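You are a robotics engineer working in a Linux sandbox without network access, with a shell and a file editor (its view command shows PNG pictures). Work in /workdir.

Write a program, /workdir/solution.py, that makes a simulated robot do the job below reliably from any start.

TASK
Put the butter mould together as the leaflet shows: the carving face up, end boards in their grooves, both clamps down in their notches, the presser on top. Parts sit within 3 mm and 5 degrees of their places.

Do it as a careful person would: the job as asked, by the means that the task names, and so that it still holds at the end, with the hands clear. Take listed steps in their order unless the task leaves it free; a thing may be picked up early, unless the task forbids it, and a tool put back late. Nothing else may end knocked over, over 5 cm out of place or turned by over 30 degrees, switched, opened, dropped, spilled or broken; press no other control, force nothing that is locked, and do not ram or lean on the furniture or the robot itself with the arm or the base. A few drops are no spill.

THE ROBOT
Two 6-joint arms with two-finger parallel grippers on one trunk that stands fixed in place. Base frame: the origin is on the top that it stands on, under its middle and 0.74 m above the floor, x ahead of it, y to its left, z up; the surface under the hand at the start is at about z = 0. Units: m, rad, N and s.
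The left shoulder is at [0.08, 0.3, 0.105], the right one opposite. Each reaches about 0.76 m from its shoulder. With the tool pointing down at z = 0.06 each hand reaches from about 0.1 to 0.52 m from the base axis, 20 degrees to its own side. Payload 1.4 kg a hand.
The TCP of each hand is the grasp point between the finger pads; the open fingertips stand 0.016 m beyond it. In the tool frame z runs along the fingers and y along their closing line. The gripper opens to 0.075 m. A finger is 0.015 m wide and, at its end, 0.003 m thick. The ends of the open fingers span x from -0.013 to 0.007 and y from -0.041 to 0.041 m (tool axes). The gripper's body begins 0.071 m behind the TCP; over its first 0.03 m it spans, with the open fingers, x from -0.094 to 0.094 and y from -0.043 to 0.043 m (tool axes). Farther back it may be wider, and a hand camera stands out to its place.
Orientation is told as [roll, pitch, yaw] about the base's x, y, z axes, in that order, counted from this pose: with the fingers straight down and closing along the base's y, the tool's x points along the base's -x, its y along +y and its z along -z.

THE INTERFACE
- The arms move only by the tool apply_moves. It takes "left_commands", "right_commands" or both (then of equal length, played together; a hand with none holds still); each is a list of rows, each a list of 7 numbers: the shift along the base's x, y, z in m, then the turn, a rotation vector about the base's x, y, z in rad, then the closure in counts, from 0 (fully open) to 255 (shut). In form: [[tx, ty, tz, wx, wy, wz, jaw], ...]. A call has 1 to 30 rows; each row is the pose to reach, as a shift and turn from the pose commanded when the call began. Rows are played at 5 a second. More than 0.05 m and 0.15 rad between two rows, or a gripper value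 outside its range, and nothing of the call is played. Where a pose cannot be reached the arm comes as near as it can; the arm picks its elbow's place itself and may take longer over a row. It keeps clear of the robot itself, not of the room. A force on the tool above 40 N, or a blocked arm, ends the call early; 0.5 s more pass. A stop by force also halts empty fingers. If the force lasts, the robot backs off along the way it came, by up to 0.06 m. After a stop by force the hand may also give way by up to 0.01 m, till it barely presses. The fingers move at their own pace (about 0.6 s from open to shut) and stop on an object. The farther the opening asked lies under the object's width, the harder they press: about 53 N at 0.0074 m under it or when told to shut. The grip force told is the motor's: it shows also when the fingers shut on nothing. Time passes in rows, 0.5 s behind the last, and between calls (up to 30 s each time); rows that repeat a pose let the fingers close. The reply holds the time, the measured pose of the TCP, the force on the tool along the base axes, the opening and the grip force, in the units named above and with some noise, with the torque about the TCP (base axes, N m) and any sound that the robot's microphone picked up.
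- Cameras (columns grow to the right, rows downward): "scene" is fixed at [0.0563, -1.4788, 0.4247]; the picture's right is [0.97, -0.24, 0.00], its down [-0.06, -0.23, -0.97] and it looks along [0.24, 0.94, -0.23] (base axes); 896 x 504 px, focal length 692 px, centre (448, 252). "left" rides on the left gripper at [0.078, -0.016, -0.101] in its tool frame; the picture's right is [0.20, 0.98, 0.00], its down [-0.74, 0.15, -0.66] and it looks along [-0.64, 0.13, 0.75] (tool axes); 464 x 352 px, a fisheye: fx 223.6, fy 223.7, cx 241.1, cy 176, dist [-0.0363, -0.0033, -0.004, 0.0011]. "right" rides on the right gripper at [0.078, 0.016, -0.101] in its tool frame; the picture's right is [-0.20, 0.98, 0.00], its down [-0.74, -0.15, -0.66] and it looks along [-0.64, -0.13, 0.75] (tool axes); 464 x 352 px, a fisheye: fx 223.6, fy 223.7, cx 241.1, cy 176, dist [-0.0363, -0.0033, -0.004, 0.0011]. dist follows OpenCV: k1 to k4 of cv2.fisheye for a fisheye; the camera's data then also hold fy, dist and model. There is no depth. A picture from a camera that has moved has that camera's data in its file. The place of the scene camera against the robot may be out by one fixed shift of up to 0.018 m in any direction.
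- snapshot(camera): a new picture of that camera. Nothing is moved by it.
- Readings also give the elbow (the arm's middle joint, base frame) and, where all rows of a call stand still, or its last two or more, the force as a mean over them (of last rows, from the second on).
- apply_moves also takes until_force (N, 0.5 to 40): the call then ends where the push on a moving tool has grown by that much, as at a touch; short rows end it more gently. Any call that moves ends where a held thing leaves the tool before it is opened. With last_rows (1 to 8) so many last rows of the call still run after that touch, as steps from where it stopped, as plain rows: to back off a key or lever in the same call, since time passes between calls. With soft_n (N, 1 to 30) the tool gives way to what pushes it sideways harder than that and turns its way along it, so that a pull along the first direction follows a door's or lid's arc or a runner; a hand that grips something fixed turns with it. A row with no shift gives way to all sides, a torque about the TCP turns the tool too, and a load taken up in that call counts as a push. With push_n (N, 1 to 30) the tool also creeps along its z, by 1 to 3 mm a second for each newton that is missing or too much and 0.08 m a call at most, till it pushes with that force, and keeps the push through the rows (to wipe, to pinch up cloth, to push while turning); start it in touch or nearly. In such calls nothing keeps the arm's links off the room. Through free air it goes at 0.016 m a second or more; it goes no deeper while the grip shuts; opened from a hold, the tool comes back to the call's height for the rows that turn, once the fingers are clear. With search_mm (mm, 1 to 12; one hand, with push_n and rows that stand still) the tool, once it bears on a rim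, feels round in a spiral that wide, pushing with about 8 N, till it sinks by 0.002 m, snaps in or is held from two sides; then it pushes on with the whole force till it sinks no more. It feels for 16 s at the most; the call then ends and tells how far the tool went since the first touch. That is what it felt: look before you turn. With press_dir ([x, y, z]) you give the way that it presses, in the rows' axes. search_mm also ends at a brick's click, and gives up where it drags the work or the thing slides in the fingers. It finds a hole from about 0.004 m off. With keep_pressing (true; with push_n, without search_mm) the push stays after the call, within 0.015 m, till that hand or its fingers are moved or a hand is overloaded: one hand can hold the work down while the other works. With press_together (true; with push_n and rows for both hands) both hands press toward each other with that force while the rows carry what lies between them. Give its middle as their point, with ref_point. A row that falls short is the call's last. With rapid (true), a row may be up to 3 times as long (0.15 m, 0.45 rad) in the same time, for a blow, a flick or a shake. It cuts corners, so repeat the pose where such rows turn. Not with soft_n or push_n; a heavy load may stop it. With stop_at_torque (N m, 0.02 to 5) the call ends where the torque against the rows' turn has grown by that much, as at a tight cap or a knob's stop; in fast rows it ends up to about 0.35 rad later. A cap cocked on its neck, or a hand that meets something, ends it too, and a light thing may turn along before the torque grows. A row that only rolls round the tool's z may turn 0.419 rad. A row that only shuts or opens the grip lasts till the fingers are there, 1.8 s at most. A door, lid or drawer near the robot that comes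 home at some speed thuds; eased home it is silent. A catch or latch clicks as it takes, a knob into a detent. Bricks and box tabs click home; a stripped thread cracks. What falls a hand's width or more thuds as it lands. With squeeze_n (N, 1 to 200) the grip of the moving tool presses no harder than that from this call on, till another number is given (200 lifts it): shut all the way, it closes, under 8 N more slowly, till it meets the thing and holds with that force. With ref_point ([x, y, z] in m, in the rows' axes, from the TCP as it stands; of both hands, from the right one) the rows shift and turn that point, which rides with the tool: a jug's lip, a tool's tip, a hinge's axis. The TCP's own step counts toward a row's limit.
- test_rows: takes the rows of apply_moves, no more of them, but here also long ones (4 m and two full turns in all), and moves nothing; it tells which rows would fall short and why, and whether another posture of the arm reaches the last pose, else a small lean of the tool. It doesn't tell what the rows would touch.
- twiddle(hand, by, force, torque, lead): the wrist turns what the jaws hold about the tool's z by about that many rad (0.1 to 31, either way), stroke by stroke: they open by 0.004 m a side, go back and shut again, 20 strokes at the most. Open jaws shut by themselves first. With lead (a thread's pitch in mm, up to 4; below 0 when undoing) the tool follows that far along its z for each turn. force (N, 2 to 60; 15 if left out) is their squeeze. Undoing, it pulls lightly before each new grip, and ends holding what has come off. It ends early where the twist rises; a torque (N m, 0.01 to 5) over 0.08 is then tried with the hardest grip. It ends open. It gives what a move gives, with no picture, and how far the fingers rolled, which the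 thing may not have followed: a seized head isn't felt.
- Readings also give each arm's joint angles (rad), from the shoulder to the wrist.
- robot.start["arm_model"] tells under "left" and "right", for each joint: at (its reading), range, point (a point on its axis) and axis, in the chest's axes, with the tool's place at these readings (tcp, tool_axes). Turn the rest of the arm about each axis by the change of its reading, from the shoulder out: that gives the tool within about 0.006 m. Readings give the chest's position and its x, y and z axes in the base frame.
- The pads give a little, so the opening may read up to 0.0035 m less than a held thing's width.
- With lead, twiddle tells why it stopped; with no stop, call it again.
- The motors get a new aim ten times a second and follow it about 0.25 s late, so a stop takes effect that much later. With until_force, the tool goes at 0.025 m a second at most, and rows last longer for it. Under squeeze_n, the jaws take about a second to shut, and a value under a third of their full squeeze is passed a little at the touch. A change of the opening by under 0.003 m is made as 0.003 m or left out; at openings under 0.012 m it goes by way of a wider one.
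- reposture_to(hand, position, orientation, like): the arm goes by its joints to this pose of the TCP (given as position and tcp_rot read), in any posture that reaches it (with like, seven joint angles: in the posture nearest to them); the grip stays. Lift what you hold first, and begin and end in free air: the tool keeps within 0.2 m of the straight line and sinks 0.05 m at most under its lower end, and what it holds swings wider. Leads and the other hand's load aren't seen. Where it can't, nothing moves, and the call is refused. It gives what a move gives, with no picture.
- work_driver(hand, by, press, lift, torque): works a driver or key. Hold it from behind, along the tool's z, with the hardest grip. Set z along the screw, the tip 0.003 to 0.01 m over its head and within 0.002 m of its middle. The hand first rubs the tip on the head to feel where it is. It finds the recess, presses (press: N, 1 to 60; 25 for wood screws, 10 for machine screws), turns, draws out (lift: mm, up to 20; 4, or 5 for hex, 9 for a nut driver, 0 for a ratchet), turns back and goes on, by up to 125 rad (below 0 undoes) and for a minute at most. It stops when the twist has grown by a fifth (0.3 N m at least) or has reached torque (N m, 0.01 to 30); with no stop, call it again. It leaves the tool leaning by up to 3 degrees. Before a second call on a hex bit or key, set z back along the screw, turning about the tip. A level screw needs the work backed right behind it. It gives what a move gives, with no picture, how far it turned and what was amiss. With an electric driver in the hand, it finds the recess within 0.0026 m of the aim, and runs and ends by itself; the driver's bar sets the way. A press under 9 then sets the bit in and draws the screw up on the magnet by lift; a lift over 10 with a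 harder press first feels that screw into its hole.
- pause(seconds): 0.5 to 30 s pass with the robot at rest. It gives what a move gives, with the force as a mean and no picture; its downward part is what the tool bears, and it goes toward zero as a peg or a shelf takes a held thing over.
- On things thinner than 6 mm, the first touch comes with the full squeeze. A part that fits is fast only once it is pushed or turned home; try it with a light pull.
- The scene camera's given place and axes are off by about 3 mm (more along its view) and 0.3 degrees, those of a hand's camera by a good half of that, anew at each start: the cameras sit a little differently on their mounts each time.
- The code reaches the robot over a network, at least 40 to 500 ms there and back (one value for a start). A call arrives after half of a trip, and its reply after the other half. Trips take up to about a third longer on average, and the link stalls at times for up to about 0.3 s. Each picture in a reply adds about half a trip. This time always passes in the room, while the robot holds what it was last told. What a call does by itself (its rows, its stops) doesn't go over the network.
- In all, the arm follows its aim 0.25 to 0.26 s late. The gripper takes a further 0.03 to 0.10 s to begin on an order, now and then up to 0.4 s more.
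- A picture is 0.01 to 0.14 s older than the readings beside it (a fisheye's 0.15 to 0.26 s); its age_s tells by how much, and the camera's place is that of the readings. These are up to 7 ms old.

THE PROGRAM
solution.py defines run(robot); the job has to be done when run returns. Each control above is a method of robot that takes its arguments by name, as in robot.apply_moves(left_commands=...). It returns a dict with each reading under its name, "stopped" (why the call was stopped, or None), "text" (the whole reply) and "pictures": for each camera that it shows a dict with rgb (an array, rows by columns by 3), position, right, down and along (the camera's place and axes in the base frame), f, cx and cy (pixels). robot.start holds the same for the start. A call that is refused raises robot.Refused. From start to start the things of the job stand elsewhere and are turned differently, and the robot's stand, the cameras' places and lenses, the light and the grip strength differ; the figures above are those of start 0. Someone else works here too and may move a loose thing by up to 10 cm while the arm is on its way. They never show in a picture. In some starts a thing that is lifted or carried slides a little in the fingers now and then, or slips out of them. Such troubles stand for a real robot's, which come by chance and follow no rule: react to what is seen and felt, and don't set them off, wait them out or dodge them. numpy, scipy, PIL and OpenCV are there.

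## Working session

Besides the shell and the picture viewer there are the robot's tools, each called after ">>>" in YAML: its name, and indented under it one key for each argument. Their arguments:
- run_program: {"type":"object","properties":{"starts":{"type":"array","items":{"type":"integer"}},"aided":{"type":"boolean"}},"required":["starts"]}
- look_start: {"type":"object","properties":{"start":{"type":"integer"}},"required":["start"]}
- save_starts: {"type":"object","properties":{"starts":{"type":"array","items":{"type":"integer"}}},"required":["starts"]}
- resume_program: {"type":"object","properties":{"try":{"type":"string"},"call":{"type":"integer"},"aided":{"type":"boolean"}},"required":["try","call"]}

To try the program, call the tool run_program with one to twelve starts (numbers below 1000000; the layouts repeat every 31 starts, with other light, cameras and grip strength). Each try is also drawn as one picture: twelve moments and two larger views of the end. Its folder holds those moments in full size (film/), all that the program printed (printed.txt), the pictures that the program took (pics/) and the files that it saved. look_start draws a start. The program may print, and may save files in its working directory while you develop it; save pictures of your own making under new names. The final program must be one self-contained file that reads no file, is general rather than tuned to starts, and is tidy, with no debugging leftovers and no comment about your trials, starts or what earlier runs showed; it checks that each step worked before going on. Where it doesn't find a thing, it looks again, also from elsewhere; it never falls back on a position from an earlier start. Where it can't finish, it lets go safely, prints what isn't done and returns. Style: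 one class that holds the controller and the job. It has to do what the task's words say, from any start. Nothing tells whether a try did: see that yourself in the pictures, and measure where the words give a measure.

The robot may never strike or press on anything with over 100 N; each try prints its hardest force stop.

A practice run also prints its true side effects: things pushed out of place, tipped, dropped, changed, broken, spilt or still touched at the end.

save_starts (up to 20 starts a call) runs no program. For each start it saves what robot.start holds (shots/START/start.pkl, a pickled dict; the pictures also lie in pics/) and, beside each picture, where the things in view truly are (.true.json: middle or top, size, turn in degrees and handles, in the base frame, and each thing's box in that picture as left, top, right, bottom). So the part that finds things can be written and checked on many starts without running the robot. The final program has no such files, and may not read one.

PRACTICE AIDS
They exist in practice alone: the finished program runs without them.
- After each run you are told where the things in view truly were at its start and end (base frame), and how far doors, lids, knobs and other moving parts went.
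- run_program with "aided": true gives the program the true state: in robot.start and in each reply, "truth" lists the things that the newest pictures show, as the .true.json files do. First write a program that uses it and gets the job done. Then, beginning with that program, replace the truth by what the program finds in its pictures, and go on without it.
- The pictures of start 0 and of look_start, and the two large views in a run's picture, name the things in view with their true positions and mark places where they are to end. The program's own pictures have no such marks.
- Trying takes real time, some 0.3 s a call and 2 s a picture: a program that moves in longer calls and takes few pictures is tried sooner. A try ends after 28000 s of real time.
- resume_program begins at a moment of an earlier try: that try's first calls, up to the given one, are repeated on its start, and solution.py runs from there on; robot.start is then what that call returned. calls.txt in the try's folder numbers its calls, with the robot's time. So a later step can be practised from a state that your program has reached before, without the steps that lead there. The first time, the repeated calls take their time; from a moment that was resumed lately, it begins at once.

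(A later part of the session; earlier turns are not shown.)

```bash
cd /workdir && sed -n 1,420p solution.py
```

```text
"""Puts the butter mould together: print plate, sides, end boards, clamps, presser.

The hand cameras find every part by fitting its edges, and the same fits calibrate the soft arms.
Lengths are in metres and angles in radians unless said otherwise; poses are 4 x 4 matrices.
"""
from itertools import product, takewhile
from types import SimpleNamespace

import cv2
import numpy as np
from scipy.spatial.distance import cdist
from scipy.spatial.transform import Rotation

SIGN = {"left": 1.0, "right": -1.0}
OTHER = {"left": "right", "right": "left"}
JOINT_LOW = np.array([-2.58, -1.535, 0.035, -1.535, 0.035, -2.059])
JOINT_HIGH = np.array([2.58, 2.059, 3.054, 1.535, 3.106, 2.059])
FRICTION = np.radians([0.2, 0.65, 0.5, 0.38, 0.22, 0.33])
TOOL_DOWN = np.diag([-1.0, 1.0, -1.0, 1.0])
TRAVEL_HEIGHT = 0.11
FULL_OPEN = 0.075
FINGERTIP = 0.016
PATIENCE = 10
# Spread of an arm's errors: foot (shift, turn), joint zeros, sag under gravity, camera mount (shift, turn).
ARM_ERRORS = np.r_[[0.012] * 3, [0.02] * 3, [0.045] * 6, [0.008] * 4, [0.0018] * 3, [0.005] * 3]


def pose(shift=(0, 0, 0), turn=(0, 0, 0)):
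    """Poses from shifts and rotation vectors."""
    shift, turn = np.broadcast_arrays(np.asarray(shift, float), np.asarray(turn, float))
    T = np.zeros(shift.shape[:-1] + (4, 4))
    T[..., :3, :3] = Rotation.from_rotvec(turn.reshape(-1, 3).copy()).as_matrix().reshape(turn.shape + (3,))
    T[..., :3, 3], T[..., 3, 3] = shift, 1
    return T


def twist(t):
    return pose(t[..., :3], t[..., 3:])


def untwist(T):
    turn = Rotation.from_matrix(T[..., :3, :3].reshape(-1, 3, 3)).as_rotvec().reshape(T.shape[:-2] + (3,))
    return np.concatenate([T[..., :3, 3], turn], -1)


def flat(x, y, z, yaw):
    return pose(np.stack(np.broadcast_arrays(x, y, z), -1), np.multiply.outer(yaw, (0, 0, 1)))


def raised(T, height):
    return pose(np.multiply.outer(height, (0, 0, 1))) @ T


def inv(T):
    return np.linalg.inv(T)


def apply(T, points):
    return np.asarray(points) @ T[..., :3, :3].swapaxes(-1, -2) + T[..., None, :3, 3]


def yaw_of(T):
    return np.arctan2(T[1, 0], T[0, 0])


def norm(v):
    return np.linalg.norm(v, axis=-1)


def between(A, B, count):
    """Poses on the straight way from A (left out) to B."""
    t = np.arange(1, count + 1)[:, None] / count
    T = pose(turn=t * untwist(B @ inv(A))[3:]) @ A
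    T[:, :3, 3] = A[:3, 3] * (1 - t) + B[:3, 3] * t
    return T


def apart(A, B, points):
    """How far the farthest of some points moves from pose A to pose B."""
    return norm(apply(A, points) - apply(B, points)).max(-1)


def forward(hand, q):
    """The frames of the six joints (turn, shoulder, elbow, pitch, swing, roll) and, last, of the tool."""
    links = ((0.06, 0.3 * SIGN[hand], 0.105), (0.02, 0, 0), (0, 0, 0.264), (-0.06, 0, 0.245), (0, 0, 0.074), (0, 0, 0))
    axes = np.array([(0, 0, 1), (0, 1, 0), (0, 1, 0), (0, 1, 0), (-1, 0, 0), (0, 0, 1)])
    steps = pose(links, (q - (0, 0, 0, 0, np.pi / 2, 0))[..., None] * axes)
    frames = [steps[..., 0, :, :]]
    for k in range(1, 6):
        frames.append(frames[-1] @ steps[..., k, :, :])
    return frames + [frames[-1] @ pose((0.044, 0, 0.1663))]


def joints(hand, T):
    """Joint angles for tool poses; out of reach, the elbow is straight."""
    x, z = T[..., :3, 0], T[..., :3, 2]
    w = T[..., :3, 3] - 0.044 * x - 0.1663 * z - (0.06, 0.3 * SIGN[hand], 0.105)
    turn = np.arctan2(w[..., 1], w[..., 0])
    c, s = np.cos(turn), np.sin(turn)
    swing = np.arcsin(np.clip(z[..., 1] * c - z[..., 0] * s, -1, 1))
    phi = np.arctan2(z[..., 0] * c + z[..., 1] * s, z[..., 2]) % (2 * np.pi)
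    r = np.hypot(w[..., 0], w[..., 1]) - 0.02 - 0.074 * np.sin(phi)
    h = w[..., 2] - 0.074 * np.cos(phi)
    upper, fore = 0.264, np.hypot(0.06, 0.245)
    bend = np.arccos(np.clip((r * r + h * h - upper ** 2 - fore ** 2) / (2 * upper * fore), -1, 1))
    shoulder = np.arctan2(r, h) - np.arctan2(fore * np.sin(bend), upper + fore * np.cos(bend))
    elbow = bend + np.arctan2(0.06, 0.245)
    x0 = np.stack([c * np.cos(phi), s * np.cos(phi), -np.sin(phi)], -1)
    roll = np.arctan2((np.cross(x0, x) * z).sum(-1), (x0 * x).sum(-1))
    return np.stack([turn, shoulder, elbow, phi - shoulder - elbow, np.pi / 2 + swing, roll], -1)


def margin(q):
    """How far joint angles stay from their limits and from a stretched arm."""
    return np.minimum(np.minimum(q - JOINT_LOW, JOINT_HIGH - q).min(-1), (q[..., 2] - 0.5) * 0.5)


def strain(q):
    """The cost of joint angles: it grows near their limits, and steeply beyond them."""
    return np.maximum(0.25 - margin(q), 0) + 10 * np.maximum(0.03 - margin(q), 0)


def skew(q, errors):
    """What the joints of an arm with these errors truly add to their readings q."""
    upper = 0.264 * np.sin(q[..., 1])
    fore = 0.252 * np.sin(q[..., 1] + q[..., 2] - 0.24)
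    phi = q[..., 1:4].sum(-1)
    wrist = np.sin(phi) * (0.074 + 0.05 * np.sin(q[..., 4]))
    loads = (27 * upper + 16 * fore + 11 * wrist, 16 * fore + 11 * wrist, 11 * wrist, 0.55 * np.cos(q[..., 4]) * np.cos(phi))
    sag = np.stack(loads, -1) * errors[..., 12:16]
    return errors[..., 6:12] + np.pad(sag, [(0, 0)] * (sag.ndim - 1) + [(1, 1)])


def footing(hand, errors):
    """How an arm with these errors is displaced as a whole."""
    foot = pose((0.06, 0.3 * SIGN[hand], 0))
    return foot @ twist(errors[..., :6]) @ inv(foot)


def read_joints(reply, hand):
    """The joint angles in a reply, averaged with those that its tool pose implies."""
    T = pose(reply[hand + "_position"], Rotation.from_euler("xyz", reply[hand + "_tcp_rot"]).as_rotvec()) @ TOOL_DOWN
    s = SIGN[hand]
    q = np.array(reply[hand + "_joint angles"])[[0, 1, 3, 4, 5, 6]] * (-s, 1, 1, 1, s, -s) + (0, 0, 0, 0, np.pi / 2 * (1 - s), 0)
    implied = joints(hand, T)
    return (q + implied) / 2 if np.abs(q - implied).max() < 0.01 else q


def box_gaps(points, T, boxes):
    """Distances from points to the nearest of some boxes in the frame T; below zero inside one."""
    out = np.abs(apply(inv(T), points)[..., None, :] - boxes.mean(-1)) - (boxes[..., 1] - boxes[..., 0]) / 2
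    return (norm(np.maximum(out, 0)) + np.minimum(out.max(-1), 0)).min(-1)


def first_hit(origins, directions, boxes):
    """How far rays go till they meet one of some boxes."""
    directions = np.where(np.abs(directions) < 1e-9, 1e-9, directions)
    ends = (boxes - origins[..., None, :, None]) / directions[..., None, :, None]
    enter = np.minimum(ends[..., 0], ends[..., 1]).max(-1)
    leave = np.maximum(ends[..., 0], ends[..., 1]).min(-1)
    return np.where((enter < leave) & (enter > 0), enter, np.inf).min(-1)


def cramp(room):
    """The cost of a clearance: it grows below 4 mm, and steeply where things would overlap."""
    return 10 * np.maximum(0.004 - room, 0) + 160 * np.maximum(-0.001 - room, 0)


def hand_balls(hand, width):
    """Centres and radii of balls that cover a gripper, in its tool frame: points on the fingers, then the body."""
    ribs = (((6, 0, 16), (6, 0, -65)), ((6, 3, 16), (6, 27, -65)), ((-9, 1.5, 16), (-55, 3, -42)), ((-2, 3, 16), (-25, 14, -55)))
    finger = np.concatenate([np.linspace((*a, 0), (*b, 0), count) for (a, b), count in zip(ribs, (8, 22, 8, 8))])
    body = [(x, y, -92, 26) for x in (-68, -20) for y in (-22, 22)]
    body += [(30, 0, -100, 25), (72, -16 * SIGN[hand], -108, 30), (-44, 0, -130, 48), (-44, 0, -180, 48)]
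    balls = np.concatenate([finger, finger * (1, -1, 1, 1), body]) / 1000
    opens = np.repeat([(0, 0.5, 0), (0, -0.5, 0), (0, 0, 0)], (len(finger), len(finger), len(body)), 0)
    return balls[:, :3] + np.multiply.outer(width, opens), balls[:, 3]


def pieces(edges, size):
    """The middles and half spans (m) of pieces of about a size into which edges (mm) are cut."""
    mid, half = [], []
    for p, q in edges:
        length = norm(q - p)
        n = max(1, round(length / size))
        for i in range(n):
            mid.append(p + (q - p) * (i + 0.5) / n)
            half.append((q - p) / length * max(length / n / 2 - 1.2, 0.6))
    return np.array(mid) / 1000, np.array(half) / 1000


def solid(blocks, cuts=(), colour="wood", plain=(), piece=9.0):
    """A shape made of blocks less cuts (x0, x1, y0, y1, z0, z1 in mm): its boxes, its edges and points in and on it.

    Plain blocks take room but show no edges to fit.
    """
    blocks = np.array(blocks, float).reshape(-1, 3, 2)
    cuts = np.array(cuts, float).reshape(-1, 3, 2)
    grid = [np.unique(np.concatenate([blocks, cuts])[:, a]) for a in range(3)]
    cells = np.stack(np.meshgrid(*[(g[1:] + g[:-1]) / 2 for g in grid], indexing="ij"), -1)

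    def inside(bs):
        return ((cells[..., None, :] > bs[:, :, 0]) & (cells[..., None, :] < bs[:, :, 1])).all(-1).any(-1)

    full = inside(blocks) & ~inside(cuts)
    boxes, left = list(np.array(plain, float).reshape(-1, 3, 2)), full.copy()
    while left.any():
        span = [[i, i + 1] for i in np.argwhere(left)[0]]
        for a, (end, step) in product(range(3), ((1, 1), (0, -1))):
            while 0 <= span[a][end] + step <= full.shape[a]:
                span[a][end] += step
                if not full[tuple(slice(*s) for s in span)].all():
                    span[a][end] -= step
                    break
        left[tuple(slice(*s) for s in span)] = False
        boxes.append(np.array([grid[a][span[a]] for a in range(3)]))
    edges = []
    for a in range(3):
        b, c = [k for k in range(3) if k != a]
        f = np.pad(full, 1).transpose(a, b, c).astype(int)
        sharp = (f[:, 1:, 1:] + f[:, :-1, 1:] + f[:, 1:, :-1] + f[:, :-1, :-1]) % 2
        for j, k in np.argwhere(sharp.any(0)):
            for i0, i1 in np.flatnonzero(np.diff(sharp[:, j, k])).reshape(-1, 2):
                e = np.zeros((2, 3))
                e[:, a], e[:, b], e[:, c] = grid[a][[i0, i1]], grid[b][j], grid[c][k]
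                edges.append(e)
    boxes, low, high = np.array(boxes) / 1000, blocks[..., 0].min(0) / 1000, blocks[..., 1].max(0) / 1000
    mid, half = pieces(edges, piece)
    core = np.random.default_rng(0).uniform(low + 0.002, high - 0.002, (200, 3))
    skin = np.concatenate([np.array(edges).reshape(-1, 3) / 1000, mid])
    skin = skin[np.unique(np.round(skin / 0.012 + 0.01), axis=0, return_index=True)[1]]
    long_mid, long_half = pieces([e for e in edges if norm(e[1] - e[0]) > 25], 160 * (high - low).max())
    eyes = (low + high) / 2 + 0.3 * SPHERE[:, None]
    return SimpleNamespace(
        boxes=boxes, colour=colour, tone=-1.0 if colour == "grey" else 1.0, middle=(low + high) / 2, size=high - low,
        corners=np.array(list(product(*zip(low, high)))), skin=skin, core=core[box_gaps(core, np.eye(4), boxes) < 0][:24],
        mid=mid, half=half, long_mid=long_mid, long_half=long_half, shown=first_hit(eyes, long_mid - eyes, boxes) > 0.998)


def centred(lx, ly, z0, z1, x=0.0, y=0.0):
    return (x - lx / 2, x + lx / 2, y - ly / 2, y + ly / 2, z0, z1)


def handling(pinch, depths, come, leave, entries=(), hover=0.004, aside=0.0, spin=0.0):
    """How a part is handled.

    The fingertips go to one of the depths on the block that is pinched (mm); they come and leave that much wider than it.
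    The entries are the heights over its seat at which it has to find an opening. It comes down aside of its seat by
    so much, and is lined up at the hover height over each entry. A round knob may spin (degrees) between the pads.
    """
    return SimpleNamespace(pinch=pinch, depths=depths, come=come, leave=leave, entries=entries, hover=hover, aside=aside, spin=spin)


HALF_TURN = flat(0, 0, 0, np.pi)
CUBE = pose(turn=Rotation.create_group("O").as_rotvec())
SPHERE = Rotation.create_group("I").apply((0.28, 0.16, 0.947))
SHAPES = dict(
    base=solid([centred(220, 124, 1, 22)], [centred(181.2, 14, 12, 22, y=y) for y in (34.6, -34.6)], plain=[centred(60, 20, 22, 28)]),
    plate=solid([centred(109, 55, 0, 16)]),
    side=solid([centred(180, 13, 0, 68)],
               [centred(11, 10, 0, 68, x, 6.5) for x in (60.1, -60.1)] + [centred(13, 13, 60, 68, x) for x in (78.2, -78.2)]),
    end=solid([centred(65, 10, 0, 58)]),
    clamp=solid([centred(105, 12, 0, 52)], [centred(83.4, 12, 0, 31.5)], colour="dark"),
    presser=solid([centred(108, 53, 0, 20), centred(132, 82, 12, 20)], plain=[centred(24, 24, 20, 60)]),
    rack=solid([centred(270, 280, 0, 8)], colour="grey", piece=20.0,
               plain=[centred(104, 24, 8, 17, y=y) for y in (-95, -25)] + [centred(44, 21, 8, 17, x, 55) for x in (-58, 58)]),
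    tray=solid([centred(270, 280, 0, 8)], colour="grey", piece=20.0, plain=[centred(14, 23, 8, 15, x, -100) for x in (-113, -19, 19, 113)]))

# The things that lie flat on the table and serve to calibrate the arms, each with the parts that stand in its holders.
LANDMARKS = dict(
    rack=[("side", flat(0, y, 0.008, np.pi)) for y in (-0.095, -0.025)] + [("end", flat(x, 0.055, 0.008, 0)) for x in (0.058, -0.058)],
    tray=[("clamp", flat(x, -0.1, 0.008, 0)) for x in (0.066, -0.066)],
    base=[])
# The leaflet's steps: each part and its seats in the base's frame, each seat with the ways round that the part may sit.
STEPS = dict(
    plate=[flat(0, 0, 0.022, np.radians([0, 180]))],
    side=[flat(0, -0.0346, 0.012, np.radians([0])), flat(0, 0.0346, 0.012, np.radians([180]))],
    end=[flat(x, 0, 0.022, np.radians([90, -90])) for x in (0.0601, -0.0601)],
    clamp=[flat(x, 0, 0.042, np.radians([90, -90])) for x in (0.0782, -0.0782)],
    presser=[flat(0, 0, 0.068, np.radians([0, 180]))])
# A part has to be in its seat once this later one is.
LOCKS = dict(plate="side", side="clamp", end="presser")
PARTS = dict(
    base=handling(centred(60, 55.2, 12, 22), depths=(0.008,), come=0.011, leave=0.010),
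    plate=handling(centred(109, 55, 0, 16), depths=(0.030,), come=0.014, leave=0.014, entries=(0.007,)),
    side=handling(centred(180, 13, 0, 68), depths=(0.036,), come=0.023, leave=0.017, entries=(0.010,), aside=0.005),
    end=handling(centred(65, 10, 0, 58), depths=(0.034, 0.026), come=0.024, leave=0.018, entries=(0.058,), hover=0.007),
    clamp=handling(centred(105, 12, 30.5, 52), depths=(0.020,), come=0.022, leave=0.007, entries=(0.038, 0.008)),
    presser=handling(centred(132, 82, 0, 20), depths=(0.026,), come=0.028, leave=0.028, entries=(0.012,), hover=0.009, spin=3.0))
KNOB = (0, 0.027, 0.04)
# Turns after which a part looks much the same: a side differs only by its grooves and notches, an end board is nearly square.
LOOKALIKES = dict(side=np.pi * np.eye(3), end=np.outer((1, -1), (0, np.pi / 2, 0)))
# Where a part is offered to an opening, try after try: shifts along and across it.
OFFERS = ((0, 0), (0, 0), (0.002, 0), (-0.002, 0), (0, 0.0015), (0, -0.0015), (0.004, 0), (-0.004, 0))

# Boxes to keep clear of: the robot's trunk and its arms' feet; in the tray's frame, the leaflet behind it and
# the cloth at its side; and, as long as the tray is not found, the far half of the table.
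FIXTURES = np.array([(-100, 55, -60, 60, 0, 600), (10, 110, 250, 350, 0, 150), (10, 110, -350, -250, 0, 150)]).reshape(-1, 3, 2) / 1000
BESIDE_TRAY = np.array([(-150, 300, 148 + 25 * k, 400, 0, 45 * (k + 1)) for k in range(6)]
                       + [(165 + 25 * k, 400, -190, 80, 0, 42 * (k + 1)) for k in range(3)]).reshape(-1, 3, 2) / 1000
FAR_HALF = np.array([(430 + 25 * k, 1000, -1000, 1000, 0, 45 * (k + 1)) for k in range(6)]).reshape(-1, 3, 2) / 1000
# The places that the cameras look at, one after the other, to cover the table within reach.
OUTLOOKS = ((0.33, 0.22), (0.33, -0.44), (0.28, -0.13), (0.35, 0.55))

# How far a thing may be from where it is believed to be: one-sigma shifts, and turns in degrees, in its own frame
# or, if it is held, in the tool's.
LOOSE = ((0.005, 0.005, 0.004), (3, 3, 3))
FLAT = ((0.004, 0.004, 0), (0, 0, 2))
IN_HOLDER = ((0.0015, 0.0005, 0.0002), (1, 0.2, 0.5))
IN_SEAT = ((0.0005, 0.0005, 0.0003), (0.8, 0.2, 0.3))
AT_REST = ((0.001, 0.001, 0.001), (1, 1, 0.5))
IN_HAND = ((0.0007, 0.0012, 0.0007), (0.5, 0.5, 0.5))
SLID = ((0.004, 0.001, 0.007), (0.5, 4, 0.5))


def about_middle(kind, turns):
    """Poses in a part's own frame that turn it about its middle."""
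    return pose(SHAPES[kind].middle) @ pose(turn=turns) @ pose(-SHAPES[kind].middle)


def way_in(grips):
    """Tool poses in a part's frame at some grips, halfway to them and well before them."""
    return pose(np.multiply.outer((0, 0.5, 1), grips.way * (grips.depth + 0.015)[..., None])) @ grips.tool


def grips_on(kind):
    """All ways to pinch a part, in its own frame.

    Each has the tool's pose, the way along which the hand comes, its depth, width and opening, a cost, and whether it
    holds the part from the top and clear of the parts that are seated before it, as its own seat needs it.
    """
    part, shape = PARTS[kind], SHAPES[kind]
    box = np.reshape(part.pinch, (3, 2)) / 1000
    middle, size = pose(box.mean(1)), box[:, 1] - box[:, 0]
    holds = [(middle @ turn, size @ np.abs(turn[:3, :3]), turn[2, 2] > 0.9 and abs(turn[1, 1]) > 0.9) for turn in CUBE]
    if kind == "presser":
        holds += [(flat(0, 0, 0.04, yaw), KNOB, True) for yaw in np.radians(range(0, 360, 30))]
    found = []
    for frame, (length, width, height), top in holds:
        openings = np.unique(np.minimum(width + np.array([part.come, 0.008]), FULL_OPEN))
        shifts, tilts = np.unique(np.arange(-2, 3) * 0.14 * length), np.radians(np.arange(-30, 41, 5))
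        for shift, tilt, opening, wanted in product(shifts, tilts, openings[openings > width + 0.005], part.depths[:None if top else 1]):
            depth = min(wanted, height - 0.0015 - 0.008 * abs(tilt))
            tool = frame @ pose((shift, 0, height / 2 - depth), (0, -tilt, 0)) @ TOOL_DOWN @ pose((0, 0, -FINGERTIP))
            cost = 0.15 * abs(tilt) + 2.5 * abs(shift) + 20 * max(0.011 - opening + width, 0) + 6 * (part.depths[0] - wanted)
            found.append((tool, frame[:3, 2], depth, width, opening, cost, top))
    numbers = [(name, float) for name in ("depth", "width", "opening", "cost")]
    grips = np.rec.array(found, dtype=[("tool", float, (4, 4)), ("way", float, 3), *numbers, ("top", bool)])
    centres, radii = hand_balls("left", grips.opening)
    free = (box_gaps(apply(way_in(grips), centres), np.eye(4), shape.boxes) - 1.1 * radii).min((0, 2)) > 0.002
    pads = apply(grips.tool, np.multiply.outer(grips.width / 2 - 0.002, [(0, 1, 0), (0, -1, 0)]) + (0, 0, FINGERTIP - 0.004))
    grips = grips[free & (box_gaps(pads, np.eye(4), shape.boxes).max(1) < 0.002)]
    for earlier in takewhile(lambda other: kind in STEPS and other != kind, STEPS):
        fingers = apply(STEPS[kind][0][0] @ grips.tool, hand_balls("left", grips.width)[0][:, radii == 0])
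        gap = np.min([box_gaps(fingers, seat[0], SHAPES[earlier].boxes) for seat in STEPS[earlier]], (0, 2))
        grips.cost += grips.top * 20 * np.clip(0.004 - gap, 0, 0.003)
        grips.top &= gap > 0.001
    return grips


GRIPS = {kind: grips_on(kind) for kind in PARTS}


def project(pic, P):
    """Pixels of points given in a hand camera's frame."""
    r = np.maximum(np.hypot(P[..., 0], P[..., 1]), 1e-9)
    a = np.arctan2(r, P[..., 2])
    a2, k = a * a, pic["dist"]
    s = a * (1 + a2 * (k[0] + a2 * (k[1] + a2 * (k[2] + a2 * k[3])))) / r
    return np.stack([pic["f"] * s * P[..., 0] + pic["cx"], pic["fy"] * s * P[..., 1] + pic["cy"]], -1)


def rays(pic, uv):
    """Unit rays of pixels in a hand camera's frame."""
    x, y = (uv[..., 0] - pic["cx"]) / pic["f"], (uv[..., 1] - pic["cy"]) / pic["fy"]
    d = np.maximum(np.hypot(x, y), 1e-9)
    a, k = d, pic["dist"]
    for _ in range(6):
        a2 = a * a
        a = d / (1 + a2 * (k[0] + a2 * (k[1] + a2 * (k[2] + a2 * k[3]))))
    s = np.sin(a) / d
    return np.stack([x * s, y * s, np.cos(a)], -1)


def camera_pose(pic):
    return pose(pic["position"], Rotation.from_matrix(np.array([pic["right"], pic["down"], pic["along"]]).T).as_rotvec())


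def freedom(shift, turn, frame=np.eye(4)):
    """Columns of one-sigma twists: shifts along and turns (degrees) about the axes of a frame."""
    R, p = frame[:3, :3], frame[:3, 3]
    cols = [np.r_[R[:, a], 0, 0, 0] * s for a, s in enumerate(shift) if s]
    cols += [np.r_[np.cross(p, R[:, a]), R[:, a]] * np.radians(s) for a, s in enumerate(turn) if s]
    return np.array(cols).reshape(-1, 6).T


def warmth(colour):
    """How much redder than blue colours are: most for wood, least for the trays."""
    return np.log((colour[..., 0].clip(0) + 6) / (colour[..., 2].clip(0) + 6))


def lens_mask(pic):
    """Pixels within the rim of a hand camera's lens and above the gripper's body."""
    mask = cv2.circle(np.zeros(pic["rgb"].shape[:2], np.uint8), (round(pic["cx"]), round(pic["cy"])), 228, 1, -1)
    mask[256:], mask[:2], mask[:, :2], mask[:, -2:] = 0, 0, 0, 0
    return mask


def silhouette(pic, points):
    """Pixels within the convex outline of points given in a hand camera's frame."""
    corners = cv2.convexHull(np.round(project(pic, points)).astype(np.int32))
    return cv2.fillConvexPoly(np.zeros(pic["rgb"].shape[:2], np.uint8), corners, 1)


def view_mask(pic, mount, width):
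    """Pixels that show the room and not the fingers or the rim of the lens."""
    corners = np.array([(8, 0, 18), (8, 5, 18), (-9, 0, 18), (-9, 5, 18),
                        (8, 0, -75), (8, 29, -75), (8, 29, -52), (-65, 0, -55), (-65, 8, -55)]) / 1000
    t = np.linspace(0, 1, 5)[:, None, None, None]
    finger = (corners[:, None] * t + corners[None] * (1 - t)).reshape(-1, 3) + (0, width / 2, 0)
```

```bash
cd /workdir && sed -n 420,900p solution.py
```

```text
    finger = (corners[:, None] * t + corners[None] * (1 - t)).reshape(-1, 3) + (0, width / 2, 0)
    mask, fingers = lens_mask(pic), silhouette(pic, apply(inv(mount), finger)) | silhouette(pic, apply(inv(mount), finger * (1, -1, 1)))
    core = cv2.erode(fingers, np.ones((1, 29), np.uint8))
    smooth = cv2.blur(pic["rgb"].astype(np.float32), (3, 3))
    warm, light = warmth(smooth), smooth.sum(-1)
    plain = (core & mask) > 0
    other = (warm > np.median(warm[plain]) + 0.35) | (light > 2 * np.median(light[plain]))
    return cv2.erode(mask & ~(core | fingers & ~other), np.ones((3, 3), np.uint8))


def cast(bodies, poses, directions):
    """Depth and index of the body that each camera ray meets first (-1 for none)."""
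    depth, which = np.full(len(directions), np.inf), np.full(len(directions), -1)
    for i, (body, T) in enumerate(zip(bodies, poses)):
        hit = first_hit(inv(T)[:3, 3], directions @ T[:3, :3], SHAPES[body["kind"]].boxes)
        which[hit < depth] = i
        depth = np.minimum(depth, hit)
    return depth, which


def seen_edges(view, bodies, poses):
    """The pieces of edge that the camera should see, with their pixels and normals."""
    pic, mask = view["pic"], view["mask"]
    used = [i for i, b in enumerate(bodies) if not b.get("hides")]
    owner = np.concatenate([np.full(len(SHAPES[bodies[i]["kind"]].mid), i) for i in used])
    index = np.concatenate([np.arange(len(SHAPES[bodies[i]["kind"]].mid)) for i in used])
    mid = np.concatenate([apply(poses[i], SHAPES[bodies[i]["kind"]].mid) for i in used])
    half = np.concatenate([SHAPES[bodies[i]["kind"]].half @ poses[i][:3, :3].T for i in used])
    P = mid[:, None] + half[:, None] * np.linspace(-1, 1, 5)[:, None]
    uv = project(pic, P)
    along = uv[:, -1] - uv[:, 0]
    length = np.linalg.norm(along, axis=1)
    px = np.clip(np.round(uv).astype(int), 0, np.array(mask.shape[::-1]) - 1)
    keep = np.flatnonzero(mask[px[..., 1], px[..., 0]].all(1) & (length > 1.2))
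    ends = P[keep][:, ::2].reshape(-1, 3)
    far = np.linalg.norm(ends, axis=1)
    clear = cast(bodies, poses, ends / far[:, None])[0] > far - 0.0007
    keep = keep[clear.reshape(-1, 3).all(1)]
    normal = along[keep, ::-1] * (1, -1) / length[keep, None]
    uv = uv[keep]
    beside = uv[:, 2, None] + normal[:, None] * np.array([-2.5, 2.5])[:, None]
    tones = np.array([SHAPES[b["kind"]].tone for b in bodies] + [0.0])
    tone = tones[cast(bodies, poses, rays(pic, beside.reshape(-1, 2)))[1]].reshape(-1, 2)
    gap = uv[None, :, 2] - uv[:, None, 2]
    across = np.abs((gap * normal[:, None]).sum(-1))
    crowd = (across < 2.2) & ((normal @ normal.T) ** 2 > 0.9) & (norm(gap) < 0.7 * length[keep] + 2)
    mid, half = mid[keep], half[keep]
    line = np.linalg.norm(np.cross(mid[None] - mid[:, None], half[:, None]), axis=-1) < 4e-4 * np.linalg.norm(half, axis=1)[:, None]
    return dict(owner=owner[keep], index=index[keep], P=mid, uv=uv, normal=normal, step=np.sign(tone[:, 1] - tone[:, 0]),
                weight=np.minimum(length[keep] / 6, 1) * np.where((crowd & ~line).any(1), 0.25, 1.0))


def edge_peaks(view, edges, reach, count=5):
    """For each piece of edge, the offsets (pixels) and strengths of the sharpest steps across it."""
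    n = len(edges["uv"])
    d = np.arange(-reach - 4, reach + 4.1, 0.5)
    at = (edges["uv"][:, :, None] + edges["normal"][:, None, None] * d[:, None]).astype(np.float32).reshape(n * 5, -1, 2)
    colour = cv2.remap(view["image"], at, None, cv2.INTER_CUBIC).reshape(n, 5, -1, 3).mean(1)
    valid = cv2.remap(view["mask"], at, None, cv2.INTER_NEAREST).reshape(n, 5, -1).all(1)[:, 8:-8]
    slope = colour[:, 3:] - colour[:, :-3]
    slope = (slope[:, 1:] + slope[:, :-1]) / 2
    size = np.linalg.norm(slope, axis=-1)
    here, before, after = size[:, 6:-6], size[:, 5:-7], size[:, 7:-5]
    level = np.linalg.norm(colour[:, 8:-8], axis=-1) + 40
    sharp = np.maximum(here - np.minimum(size[:, :-12], size[:, 12:]), 0) / level
    strength = sharp ** 2 / (sharp ** 2 + 0.035 ** 2)
    warm = warmth(colour)
    rise = (warm[:, 12:-4] - warm[:, 4:-12]) * edges["step"][:, None]
    strength *= np.where(edges["step"][:, None] != 0, np.clip(rise / 0.2, 0.1, 1), 0.6)
    strength *= (here > before) & (here >= after) & valid
    offset = d[8:-8] + 0.25 * (after - before) / np.maximum(2 * here - before - after, 1e-6)
    best = np.argsort(-strength, 1)[:, :count]
    strength = np.take_along_axis(strength, best, 1)
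    return np.where(strength > 0, np.take_along_axis(offset, best, 1), 0), strength


def fit(view, bodies, free=np.zeros((6, 0)), tries=80, rivals=4):
    """Fits the camera's pose and those of the bodies to the edges in a picture.

    view["C"] and each body's "T" are first guesses; free and each body's "free" hold their one-sigma twists.
    A body that is "held" has its pose in the camera's frame, the others in the room's; one that "hides" is not fitted.
    """
    frees = [free] + [b.get("free", np.zeros((6, 0))) for b in bodies]
    first = np.cumsum([0] + [f.shape[1] for f in frees])
    size = first[-1]
    rng = np.random.default_rng(0)

    def place(u):
        moves = [twist(f @ u[a:b]) for f, a, b in zip(frees, first, first[1:])]
        C = view["C"] @ moves[0]
        own = [b["T"] @ m for b, m in zip(bodies, moves[1:])]
        return C, own, [T if b.get("held") else inv(C) @ T for b, T in zip(bodies, own)]

    def slopes(edges, poses):
        P, J = edges["P"], np.zeros((len(edges["P"]), size))
        g = np.stack([((project(view["pic"], P + e) - edges["uv"][:, 2]) * edges["normal"]).sum(1) for e in np.eye(3) * 1e-5], 1) / 1e-5
        for i, (b, T) in enumerate(zip(bodies, poses)):
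            m = edges["owner"] == i
            own = g[m] @ T[:3, :3]
            J[m, first[i + 1]:first[i + 2]] = np.hstack([own, np.cross(apply(inv(T), P[m]), own)]) @ frees[i + 1]
            if not b.get("held"):
                J[m, :first[1]] = -np.hstack([g[m], np.cross(P[m], g[m])]) @ frees[0]
        return J

    def descend(u, reach, scatter, widths):
        """Fits from u and from starts scattered about it; returns all fits, their scores and what they rest on."""
        poses = place(u)[2]
        edges = seen_edges(view, bodies, poses)
        if len(edges["P"]) < 5:
            return None
        J = slopes(edges, poses)
        spread = np.percentile(norm(J), 85)
        if reach is None:
            reach, widths = np.clip(2.5 * spread, 6, 36), np.geomspace(np.clip(spread / 2, 2, 6), 1.2, 7)
        else:
            scatter = min(1.0, scatter / spread)
        offset, strength = edge_peaks(view, edges, round(reach), 6 if reach > 10 else 3)
        U = u + scatter * rng.normal(size=(tries if scatter else 1, size))
        U[0] = u
        for s in widths:
            near = strength * np.exp(-0.5 * ((offset - ((U - u) @ J.T)[..., None]) / s) ** 2)
            total = near.sum(-1) + 1e-12
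            w = edges["weight"] * total / (total + 0.25) / max(s, 0.7) ** 2
            H = (J.T * w[:, None]) @ J + np.eye(size)
            U = np.linalg.solve(H, ((w * ((near * offset).sum(-1) / total + J @ u)) @ J)[..., None])[..., 0]
        near = (strength * np.exp(-0.5 * ((offset - ((U - u) @ J.T)[..., None]) / 0.9) ** 2)).max(-1)
        score = (edges["weight"] * (np.log1p(near / 0.25) - 0.6)).sum(1) - 0.5 * (U ** 2).sum(1)
        order = np.argsort(-score)
        return dict(U=U[order], u=U[order[0]], score=score[order[0]], near=near[order[0]], H=H[order[0]], edges=edges, J=J)

    coarse = descend(np.zeros(size), None, 1.0, None)
    if coarse is None:
        return None
    starts, fits = [], []
    for u in coarse["U"]:
        if len(starts) < rivals and all(np.percentile(np.abs(coarse["J"] @ (u - v)), 90) > 2.5 for v in starts):
            starts.append(u)
            found = descend(u, 10, 4, np.geomspace(2.5, 0.9, 6))
            fits.append(found and descend(found["u"], 4, 0, (1.2, 0.9, 0.7)))
    best = max(filter(None, fits), key=lambda found: found["score"], default=None)
    for _ in range(2):
        best = best and descend(best["u"], 4, 0, (0.7, 0.6, 0.6))
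    if best is None:
        return None
    edges = best["edges"]
    cover = np.bincount(edges["owner"], edges["weight"], len(bodies))
    hits = np.bincount(edges["owner"], edges["weight"] * np.minimum(best["near"] / 0.4, 1), len(bodies))
    C, own, _ = place(best["u"])
    return dict(best, C=C, T=own, cover=cover, match=hits / np.maximum(cover, 1e-6), cov=inv(best["H"]))


def clues(view, bodies):
    """What a picture shows beyond some known bodies: maps of the parts' and boards' colours, and of edges by their direction."""
    pic, mask, C = view["pic"], view["mask"] > 0, view["C"]
    h, w = mask.shape
    directions = rays(pic, np.stack(np.meshgrid(np.arange(0.5, w, 2), np.arange(0.5, h, 2)), -1))
    poses = [b["T"] if b.get("held") else inv(C) @ b["T"] for b in bodies]
    tones = np.array([SHAPES[b["kind"]].tone for b in bodies] + [0.0])
    known = tones[cast(bodies, poses, directions.reshape(-1, 3))[1]].reshape(directions.shape[:2])
    down = directions @ C[:3, :3].T
    ground = C[:2, 3] - down[..., :2] * C[2, 3] / np.minimum(down[..., 2:], -1e-3)
    known, ground = known.repeat(2, 0).repeat(2, 1), ground.repeat(2, 0).repeat(2, 1)
    table = mask & (np.abs(ground - (0.3, 0)) < (0.33, 0.8)).all(-1)
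    smooth = cv2.GaussianBlur(view["image"], (0, 0), 0.8)
    warm, red, light = warmth(smooth), warmth(smooth[..., [0, 1, 1]]), np.log(smooth.sum(-1) + 10)
    bare = table & (light > np.percentile(light[table], 60))
    warm, red, light = (shade - np.median(shade[bare]) for shade in (warm, red, light))
    wood = np.clip((warm - 0.25 + np.clip(-0.4 * light - 0.3, 0, 0.25)) / 0.1, -1, 1)
    dark = np.clip(np.min([(red - 0.05) / 0.04, (1.75 * red - 0.75 * warm - 0.04) / 0.04, (-light - 0.25) / 0.15], 0), -1, 1)
    grey = np.where(np.maximum(wood, dark) > 0, 0, np.clip((-warm - 0.15) / 0.1, -1, 1))
    fresh = np.ones((h, w), np.float32)
    if bodies:
        lines = seen_edges(view, [dict(b, hides=False) for b in bodies], poses)["uv"]
        cv2.polylines(fresh, np.round(lines[:, 2:3] + 1.4 * (lines[:, ::4] - lines[:, 2:3])).astype(np.int32), False, 0.3, 3)
    slope = np.stack(np.gradient(smooth, axis=(1, 0)), -1) / (norm(smooth) + 40)[..., None, None]
    edges = []
    for angle in np.arange(8) * np.pi / 8:
        along = np.array([np.cos(angle), np.sin(angle)])
        stroke = cv2.line(np.zeros((7, 7), np.float32), *(np.round(3 + s * along).astype(int).tolist() for s in (-3, 3)), 1)
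        step = norm(cv2.filter2D(slope @ (along[::-1] * (1, -1)), -1, stroke / stroke.sum()))
        step = np.maximum(step - 1.5 * cv2.filter2D(norm(slope @ along), -1, stroke / stroke.sum()), 0)
        ridge = step > 0.6 * cv2.dilate(step, np.ones((5, 5), np.uint8))
        edges.append((fresh * ridge * step ** 2 / (step ** 2 + 0.012 ** 2)).astype(np.float32))
    blurred = [[cv2.GaussianBlur(cv2.dilate(e, np.ones((k, k), np.uint8)), (0, 0), 0.5 * k) for e in edges] for k in (5, 3, 1)]
    most = np.where(known > 0, 0.05, 1)
    colour = dict(wood=np.minimum(wood, most) * mask, dark=np.minimum(dark, most) * mask, grey=np.where(known < 0, -1, grey) * mask)
    return dict(edges=(np.array(blurred) - 0.35) * mask, mask=view["mask"] * (fresh == 1), colour=colour, ground=ground, table=table)


def tint(view, clue, shape, T):
    """How much of a shape's own colour shows at points within it, for poses T in the camera's frame: from -1 to 1."""
    u, v = np.round(project(view["pic"], apply(T, shape.core))).astype(int).clip(0, np.array(view["mask"].shape[::-1]) - 1).T
    return clue["colour"][shape.colour][v, u]


def likeness(view, clue, shape, T, level):
    """How well a shape at poses T in the camera's frame fits the clues, in pixels of edge."""
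    pic = view["pic"]
    eye = -(T[:, None, :3, 3] @ T[:, :3, :3])[:, 0] - shape.middle
    area = np.abs(eye) @ (shape.size.prod() / shape.size) * pic["f"] ** 2 / norm(eye) ** 3
    which, piece = np.nonzero(shape.shown[(eye @ SPHERE.T).argmax(1)])
    uv = project(pic, apply(T, shape.long_mid)[which, piece])
    run = project(pic, apply(T, shape.long_mid + shape.long_half)[which, piece]) - uv
    u, v = np.round(uv).astype(int).clip(0, np.array(view["mask"].shape[::-1]) - 1).T
    direction = np.round(np.arctan2(run[:, 1], run[:, 0]) * 8 / np.pi).astype(int) % 8
    lines = np.bincount(which, 2 * norm(run) * clue["edges"][level, direction, v, u], len(T))
    return lines + np.sqrt(area) * 6 * np.minimum(tint(view, clue, shape, T), 0.2).mean(0)


def search(view, clue, kind, spot, rng, count=40000):
    """The likeliest poses of a thing near a spot, the best first; a part may lie on any of its faces, or lean."""
    shape, C, loose = SHAPES[kind], view["C"], kind not in LANDMARKS
    near = clue["table"] & (norm(clue["ground"] - spot) < 0.3) & (clue["colour"][shape.colour] > -0.5)
    if not near.any():
        return []
    v, u = np.nonzero(near)
    chance = np.maximum(clue["colour"][shape.colour][near], 0.15)
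    down = rays(view["pic"], np.c_[u, v][rng.choice(len(u), count, p=chance / chance.sum())]) @ C[:3, :3].T
    T = flat(0, 0, 0, rng.uniform(0, 2 * np.pi, count))
    support = np.zeros(count)
    if loose:
        support = rng.choice((0, 0.008, 0.022, 0.04, 0.08), count, p=(0.3, 0.35, 0.2, 0.1, 0.05))
        lean = rng.uniform(-0.8, 0.8, count) * (rng.random(count) < 0.4)
        chance = np.abs(CUBE[:, 2, :3]) @ (1 / shape.size) * np.where(CUBE[:, 2, 2] > 0.5, 2, 1)
        T = T @ pose(turn=lean[:, None] * np.eye(3)[rng.integers(2, size=count)])
        T = T @ CUBE[rng.choice(len(CUBE), count, p=chance / chance.sum())]
    height = support + np.abs(T[:, 2, :3]) @ shape.size / 2
    T[:, :3, 3] = C[:3, 3] + down * ((height - C[2, 3]) / down[:, 2])[:, None]
    T, origin = inv(C) @ T, pose(-shape.middle)
    score = np.concatenate([likeness(view, clue, shape, some @ origin, 0) for some in np.array_split(T, 10)])
    sway = (0.003, 0.003, 0.003, 0.04, 0.04, 0.04) if loose else (0.004, 0.004, 0.002, 0.012, 0.012, 0.03)
    for keep, level, size in ((400, 0, 2.0), (300, 0, 1.4), (200, 1, 1.0), (150, 1, 0.7), (100, 2, 0.5), (100, 2, 0.35), (100, 2, 0.25)):
        steps = size * rng.normal(size=(keep, 30, 6)) * sway * (rng.random((keep, 30, 6)) < 0.6)
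        steps[:, 0] = 0
        tried = T[np.argsort(-score)[:keep], None] @ twist(steps)
        rise = C[2] @ tried
        low = rise[..., 3] - np.abs(rise[..., :3]) @ shape.size / 2
        score = likeness(view, clue, shape, tried.reshape(-1, 4, 4) @ origin, level).reshape(keep, -1)
        score -= 5000 * np.maximum(np.maximum(-low - 0.015, low - (0.095 if loose else 0.015)), 0)
        T, score = tried[np.arange(keep), score.argmax(1)], score.max(1)
    found, corners = [], shape.corners - shape.middle
    for i in np.argsort(-score):
        distinct = all(norm(apply(T[i], corners)[:, None] - apply(F, corners)).min(1).max() > 0.012 for F in found)
        if score[i] > max(20, 0.6 * score.max()) and distinct:
            found.append(T[i])
    found = [C @ F for F in found[:4]]
    if not loose:
        found = [flat(*(F[:3, 3] + (F - C)[:3, 3] * (shape.middle[2] - F[2, 3]) / (F - C)[2, 3]), yaw_of(F)) for F in found]
    return [F @ origin for F in found]


class ButterMould:
    """The controller of both arms and the job itself. A step that goes wrong raises RuntimeError."""

    def __init__(self, robot):
        self.robot = robot
        self.rng = np.random.default_rng(0)
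        self.arms = {}
        for hand in SIGN:
            q, lens = read_joints(robot.start, hand), robot.start["pictures"][hand]
            self.arms[hand] = SimpleNamespace(
                q=q, goal=q, aim=forward(hand, q)[-1], astray=True, bias=np.zeros(6), jaw=0, width=robot.start[hand + "_width"],
                lens=lens, mount=inv(forward(hand, q)[-1]) @ camera_pose(lens), errors=np.zeros(len(ARM_ERRORS)), fix=np.eye(4),
                held=None, grip=None, grasp=None, anchor=None)
        self.sightings, self.stations, self.doubt = [], np.zeros((0, 3)), np.diag(np.tile(ARM_ERRORS, 2) ** 2)
        self.things, self.lookouts, self.scenery = [], [], (np.eye(4), FAR_HALF)
        for kind, holders in LANDMARKS.items():
            mark = self.add(kind)
            for part, place in holders:
                self.add(part, mark, place)
        self.add("presser")
        self.add("plate")
        self.base, self.base_spot = self.all("base")[0], None
        self.task, self.busy = (self.base, None), None

    # ---- the things on the table

    def add(self, kind, home=None, place=None):
        """Lists a thing. Its home is the landmark that it rests on, and its place there is known if it stands in a holder or seat."""
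        self.things.append(SimpleNamespace(
            number=len(self.things), kind=kind, T=np.eye(4) if place is None else place, home=home, place=place,
            seen=False, lost=home is None, station=None, touched=True, sought=0, failures=0, tried=[]))
        return self.things[-1]

    def all(self, kind):
        return [t for t in self.things if t.kind == kind]

    def firm_on(self, mark):
        """The parts that stand in a landmark's holders or seats."""
        return [t for t in self.things if t.home is mark and t.place is not None]

    def holder(self, thing):
        """The hand that holds a thing, if any."""
        return next((hand for hand, arm in self.arms.items() if arm.held is thing), None)

    def move(self, mark, T):
        """Takes a landmark, and all that rests on it, to be elsewhere."""
        shift = T @ inv(mark.T)
        for t in self.things:
            if t is mark or t.home is mark:
                t.T = shift @ t.T

    def lose(self, thing):
        thing.lost, thing.touched, thing.home, thing.place = True, True, None, None

    def rest(self, thing, T):
        """Notes where a part is seen, on which landmark, and whether it sits in a seat."""
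        thing.T, thing.seen, thing.lost = T, True, False
        if thing.place is not None and apart(T, thing.home.T @ thing.place, SHAPES[thing.kind].corners) < 0.004:
            return
        middle = apply(T, [SHAPES[thing.kind].middle]) * (1, 1, 0) + (0, 0, 0.004)
        marks = [m for m in self.things if m.kind in LANDMARKS and m.seen and box_gaps(middle, m.T, SHAPES[m.kind].boxes) < 0]
        thing.home, thing.place = next(iter(marks), None), None
        for seat in np.concatenate(STEPS[thing.kind]):
            if thing.home is self.base and apart(T, self.base.T @ seat, SHAPES[thing.kind].corners) < 0.004:
                thing.place = seat

    # ---- the arms' true geometry

    def tool(self, hand, q=None):
        """The true pose of the tool for joint readings (the latest ones if none are given)."""
        arm = self.arms[hand]
        q = arm.q if q is None else q
        return arm.fix @ footing(hand, arm.errors) @ forward(hand, q + skew(q, arm.errors))[-1]

    def solve(self, hand, T):
        """The joint readings at which the tool is truly at T."""
        arm = self.arms[hand]
        q = true = joints(hand, inv(arm.fix @ footing(hand, arm.errors)) @ T)
        for _ in range(3):
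            q = true - skew(q, arm.errors)
        return q

    def mount(self, hand):
        """The camera's true pose in the tool frame."""
        return self.arms[hand].mount @ twist(self.arms[hand].errors[16:])

    def in_hand(self, hand):
        """The pose of the held part in the tool frame."""
        return self.mount(hand) @ self.arms[hand].grasp

    def carry(self):
        """Brings the poses of held parts up to date."""
        for hand, arm in self.arms.items():
            if arm.held is not None:
                arm.held.T = self.tool(hand) @ self.in_hand(hand)

    def misfits(self, hand, sightings, errors, stations):
        """Twists from the camera poses that were seen to those that arm errors and landmark stations predict."""
        q, seen, at = (np.array([getattr(s, key) for s in sightings]) for key in ("q", "camera", "station"))
        errors, stations = errors[..., None, :], stations[..., at, :]
        camera = footing(hand, errors) @ forward(hand, q + skew(q, errors))[-1] @ self.arms[hand].mount @ twist(errors[..., 16:])
        return untwist(inv(flat(stations[..., 0], stations[..., 1], 0, stations[..., 2]) @ seen) @ camera)

    def slopes(self, hand, sightings):
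        """The misfits of one arm's sightings, and their derivatives by all arm errors and stations."""
        errors, n, step = self.arms[hand].errors, len(ARM_ERRORS), 1e-5
        by_arm = self.misfits(hand, sightings, errors + step * np.eye(n + 1, n, -1), self.stations)
        by_station = self.misfits(hand, sightings, errors, self.stations + step * np.eye(3)[:, None])
        J = np.zeros((len(sightings), 6, 2 * n + self.stations.size))
        first = n * list(SIGN).index(hand)
        J[:, :, first:first + n] = np.moveaxis(by_arm[1:] - by_arm[0], 0, -1) / step
        for i, s in enumerate(sightings):
            J[i, :, 2 * n + 3 * s.station:][:, :3] = (by_station[:, i] - by_arm[0, i]).T / step
        return by_arm[0], J

    def calibrate(self):
        """Fits the errors of both arms and the stations of the landmarks to all sightings."""
        n, before = len(ARM_ERRORS), self.stations.copy()
        for turn in range(3):
            H = np.diag(np.r_[np.tile(ARM_ERRORS, 2) ** -2.0, np.ones(self.stations.size)])
            g = H @ np.concatenate([arm.errors for arm in self.arms.values()] + [np.zeros(self.stations.size)])
            for hand in SIGN:
                own = [s for s in self.sightings if s.hand == hand]
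                if own:
                    misfit, J = self.slopes(hand, own)
                    weight = np.array([s.weight for s in own])
                    misfit, J = (weight @ misfit[..., None])[..., 0], weight @ J
                    trust = 1 / np.sqrt(1 + norm(misfit) ** 2 / 16)
                    if turn == 0 and own[-1] is self.sightings[-1]:
                        trust[-1] = 1
                    misfit, J = (misfit * trust[:, None]).ravel(), (J * trust[:, None, None]).reshape(-1, len(g))
                    H, g = H + J.T @ J, g + J.T @ misfit
            self.doubt = inv(H)
            step = -self.doubt @ g
            for k, arm in enumerate(self.arms.values()):
                arm.errors = arm.errors + step[k * n:(k + 1) * n]
            self.stations = self.stations + step[2 * n:].reshape(-1, 3)
        for mark in self.things:
            if mark.station is not None:
                (x0, y0, yaw0), (x, y, yaw) = before[mark.station], self.stations[mark.station]
                self.move(mark, flat(x, y, 0, yaw) @ inv(flat(x0, y0, 0, yaw0)) @ mark.T)

    # ---- moving

    def note(self, reply):
        """Takes the readings from a reply, and notices a part that has left the fingers."""
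        for hand, arm in self.arms.items():
            arm.q, arm.width = read_joints(reply, hand), reply[hand + "_width"]
        self.carry()
        for hand, arm in self.arms.items():
            if arm.held is not None and arm.width < arm.grip.width - 0.007:
                thing, arm.held = arm.held, None
                thing.T = flat(*thing.T[:2, 3], 0, yaw_of(thing.T))
                self.lose(thing)
                raise RuntimeError(f"the {thing.kind} slipped out of the {hand} hand")

    def take_over(self, hand):
        """Commands an arm to where it is believed to be commanded, so that its commanded pose is known."""
        arm = self.arms[hand]
        angles = Rotation.from_matrix((arm.aim @ TOOL_DOWN)[:3, :3]).as_euler("xyz")
        arm.astray = False
        self.note(self.robot.reposture_to(hand=hand, position=arm.aim[:3, 3].tolist(), orientation=angles.tolist()))

    def play(self, hand, way, opening=None):
        """Sends the arm through joint readings, adding rows where a step would be too long."""
        arm = self.arms[hand]
        if opening is not None:
            arm.jaw = float(np.clip(255 * (1 - opening / FULL_OPEN), 0, 255))
        way, poses = np.array(way) + arm.bias, []
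        for q0, q1 in zip([joints(hand, arm.aim), *way], way):
            fine = forward(hand, np.linspace(q0, q1, 9))[-1]
            pace = max(norm(np.diff(fine[:, :3, 3], axis=0)).max() / 0.035, norm(untwist(inv(fine[:-1]) @ fine[1:])[:, 3:]).max() / 0.125)
            poses += list(forward(hand, np.linspace(q0, q1, int(8 * pace) + 2)[1:])[-1])
        poses = np.array(poses)
        while len(poses):
            turns = untwist(poses[:30] @ inv(arm.aim))[:, 3:]
            count = int(np.argmax(np.r_[norm(turns) > 1.7, True]))
            rows = np.c_[poses[:count, :3, 3] - arm.aim[:3, 3], turns[:count], [arm.jaw] * count]
            reply = self.robot.apply_moves(**{hand + "_commands": rows.tolist()})
            arm.aim, poses = poses[count - 1], poses[count:]
            arm.astray |= any("out of reach" in key for key in reply)
            if reply["stopped"]:
                arm.aim, arm.bias, arm.astray = forward(hand, read_joints(reply, hand))[-1], np.zeros(6), True
            arm.goal = joints(hand, arm.aim) - arm.bias
            self.note(reply)
            if reply["stopped"]:
                raise RuntimeError(f"the {hand} arm was stopped: {reply['stopped']}")

    def line(self, hand, T, step=0.01):
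        """Joint readings on the straight way from the tool's goal to T."""
        A = self.tool(hand, self.arms[hand].goal)
        return list(self.solve(hand, between(A, T, int(apart(A, T, 0.06 * np.eye(3)) / step) + 1)))

    @staticmethod
    def shake(q, count=10, first=2.2, last=0.6):
        """A tremble about joint readings, or along a way of them, which frees the joints from their friction."""
        return list(q + (np.linspace(first, last, count) * (-1) ** np.arange(count))[:, None] * FRICTION)

    def off(self, hand, T):
        """How far the underside of the held part, or else a fingertip, is from where it would be with the tool at T."""
        held = self.arms[hand].held
        points = [(0, y, FINGERTIP) for y in (-0.02, 0.02)] if held is None else apply(self.in_hand(hand), SHAPES[held.kind].corners[::2])
        return apart(self.tool(hand), T, points)

    def settle(self, hand, T, within, rounds):
        """Brings the tool to T in free air, learning by how much the arm has to be sent beyond it."""
        arm = self.arms[hand]
        way, q = self.line(hand, T), self.solve(hand, T)
        for _ in range(rounds):
            self.play(hand, way + self.shake(q) + [q, q])
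            arm.bias, way = np.clip(arm.bias + 0.5 * (q - arm.q), -0.03, 0.03), []
            if self.off(hand, T) < within:
                break

    # ---- keeping clear

    def balls(self, hand, q):
        """Centres and radii of balls that cover a hand and what it holds, and, as the last ten, its arm."""
        arm = self.arms[hand]
        centres, radii = hand_balls(hand, arm.width)
        if arm.held is not None:
            skin = apply(self.in_hand(hand), SHAPES[arm.held.kind].skin)
            centres, radii = np.r_[centres, skin], np.r_[radii, np.zeros(len(skin))]
        frames = [arm.fix @ footing(hand, arm.errors) @ F for F in forward(hand, q + skew(q, arm.errors))]
        links = [np.linspace(frames[k][..., :3, 3], frames[k + 1][..., :3, 3], 5, axis=-2) for k in (1, 2)]
        return np.concatenate([apply(frames[-1], centres)] + links, -2), np.r_[radii, [0.048] * 10]

    def room(self, centres, radii, without=(), floor=0.0, fixtures=FIXTURES):
        """The clearance, up to 5 cm, of sets of balls from the table and from all that stands on it."""
        things = [(t.T, SHAPES[t.kind].boxes) for t in self.things if t.seen and t not in without and not self.holder(t)]
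```

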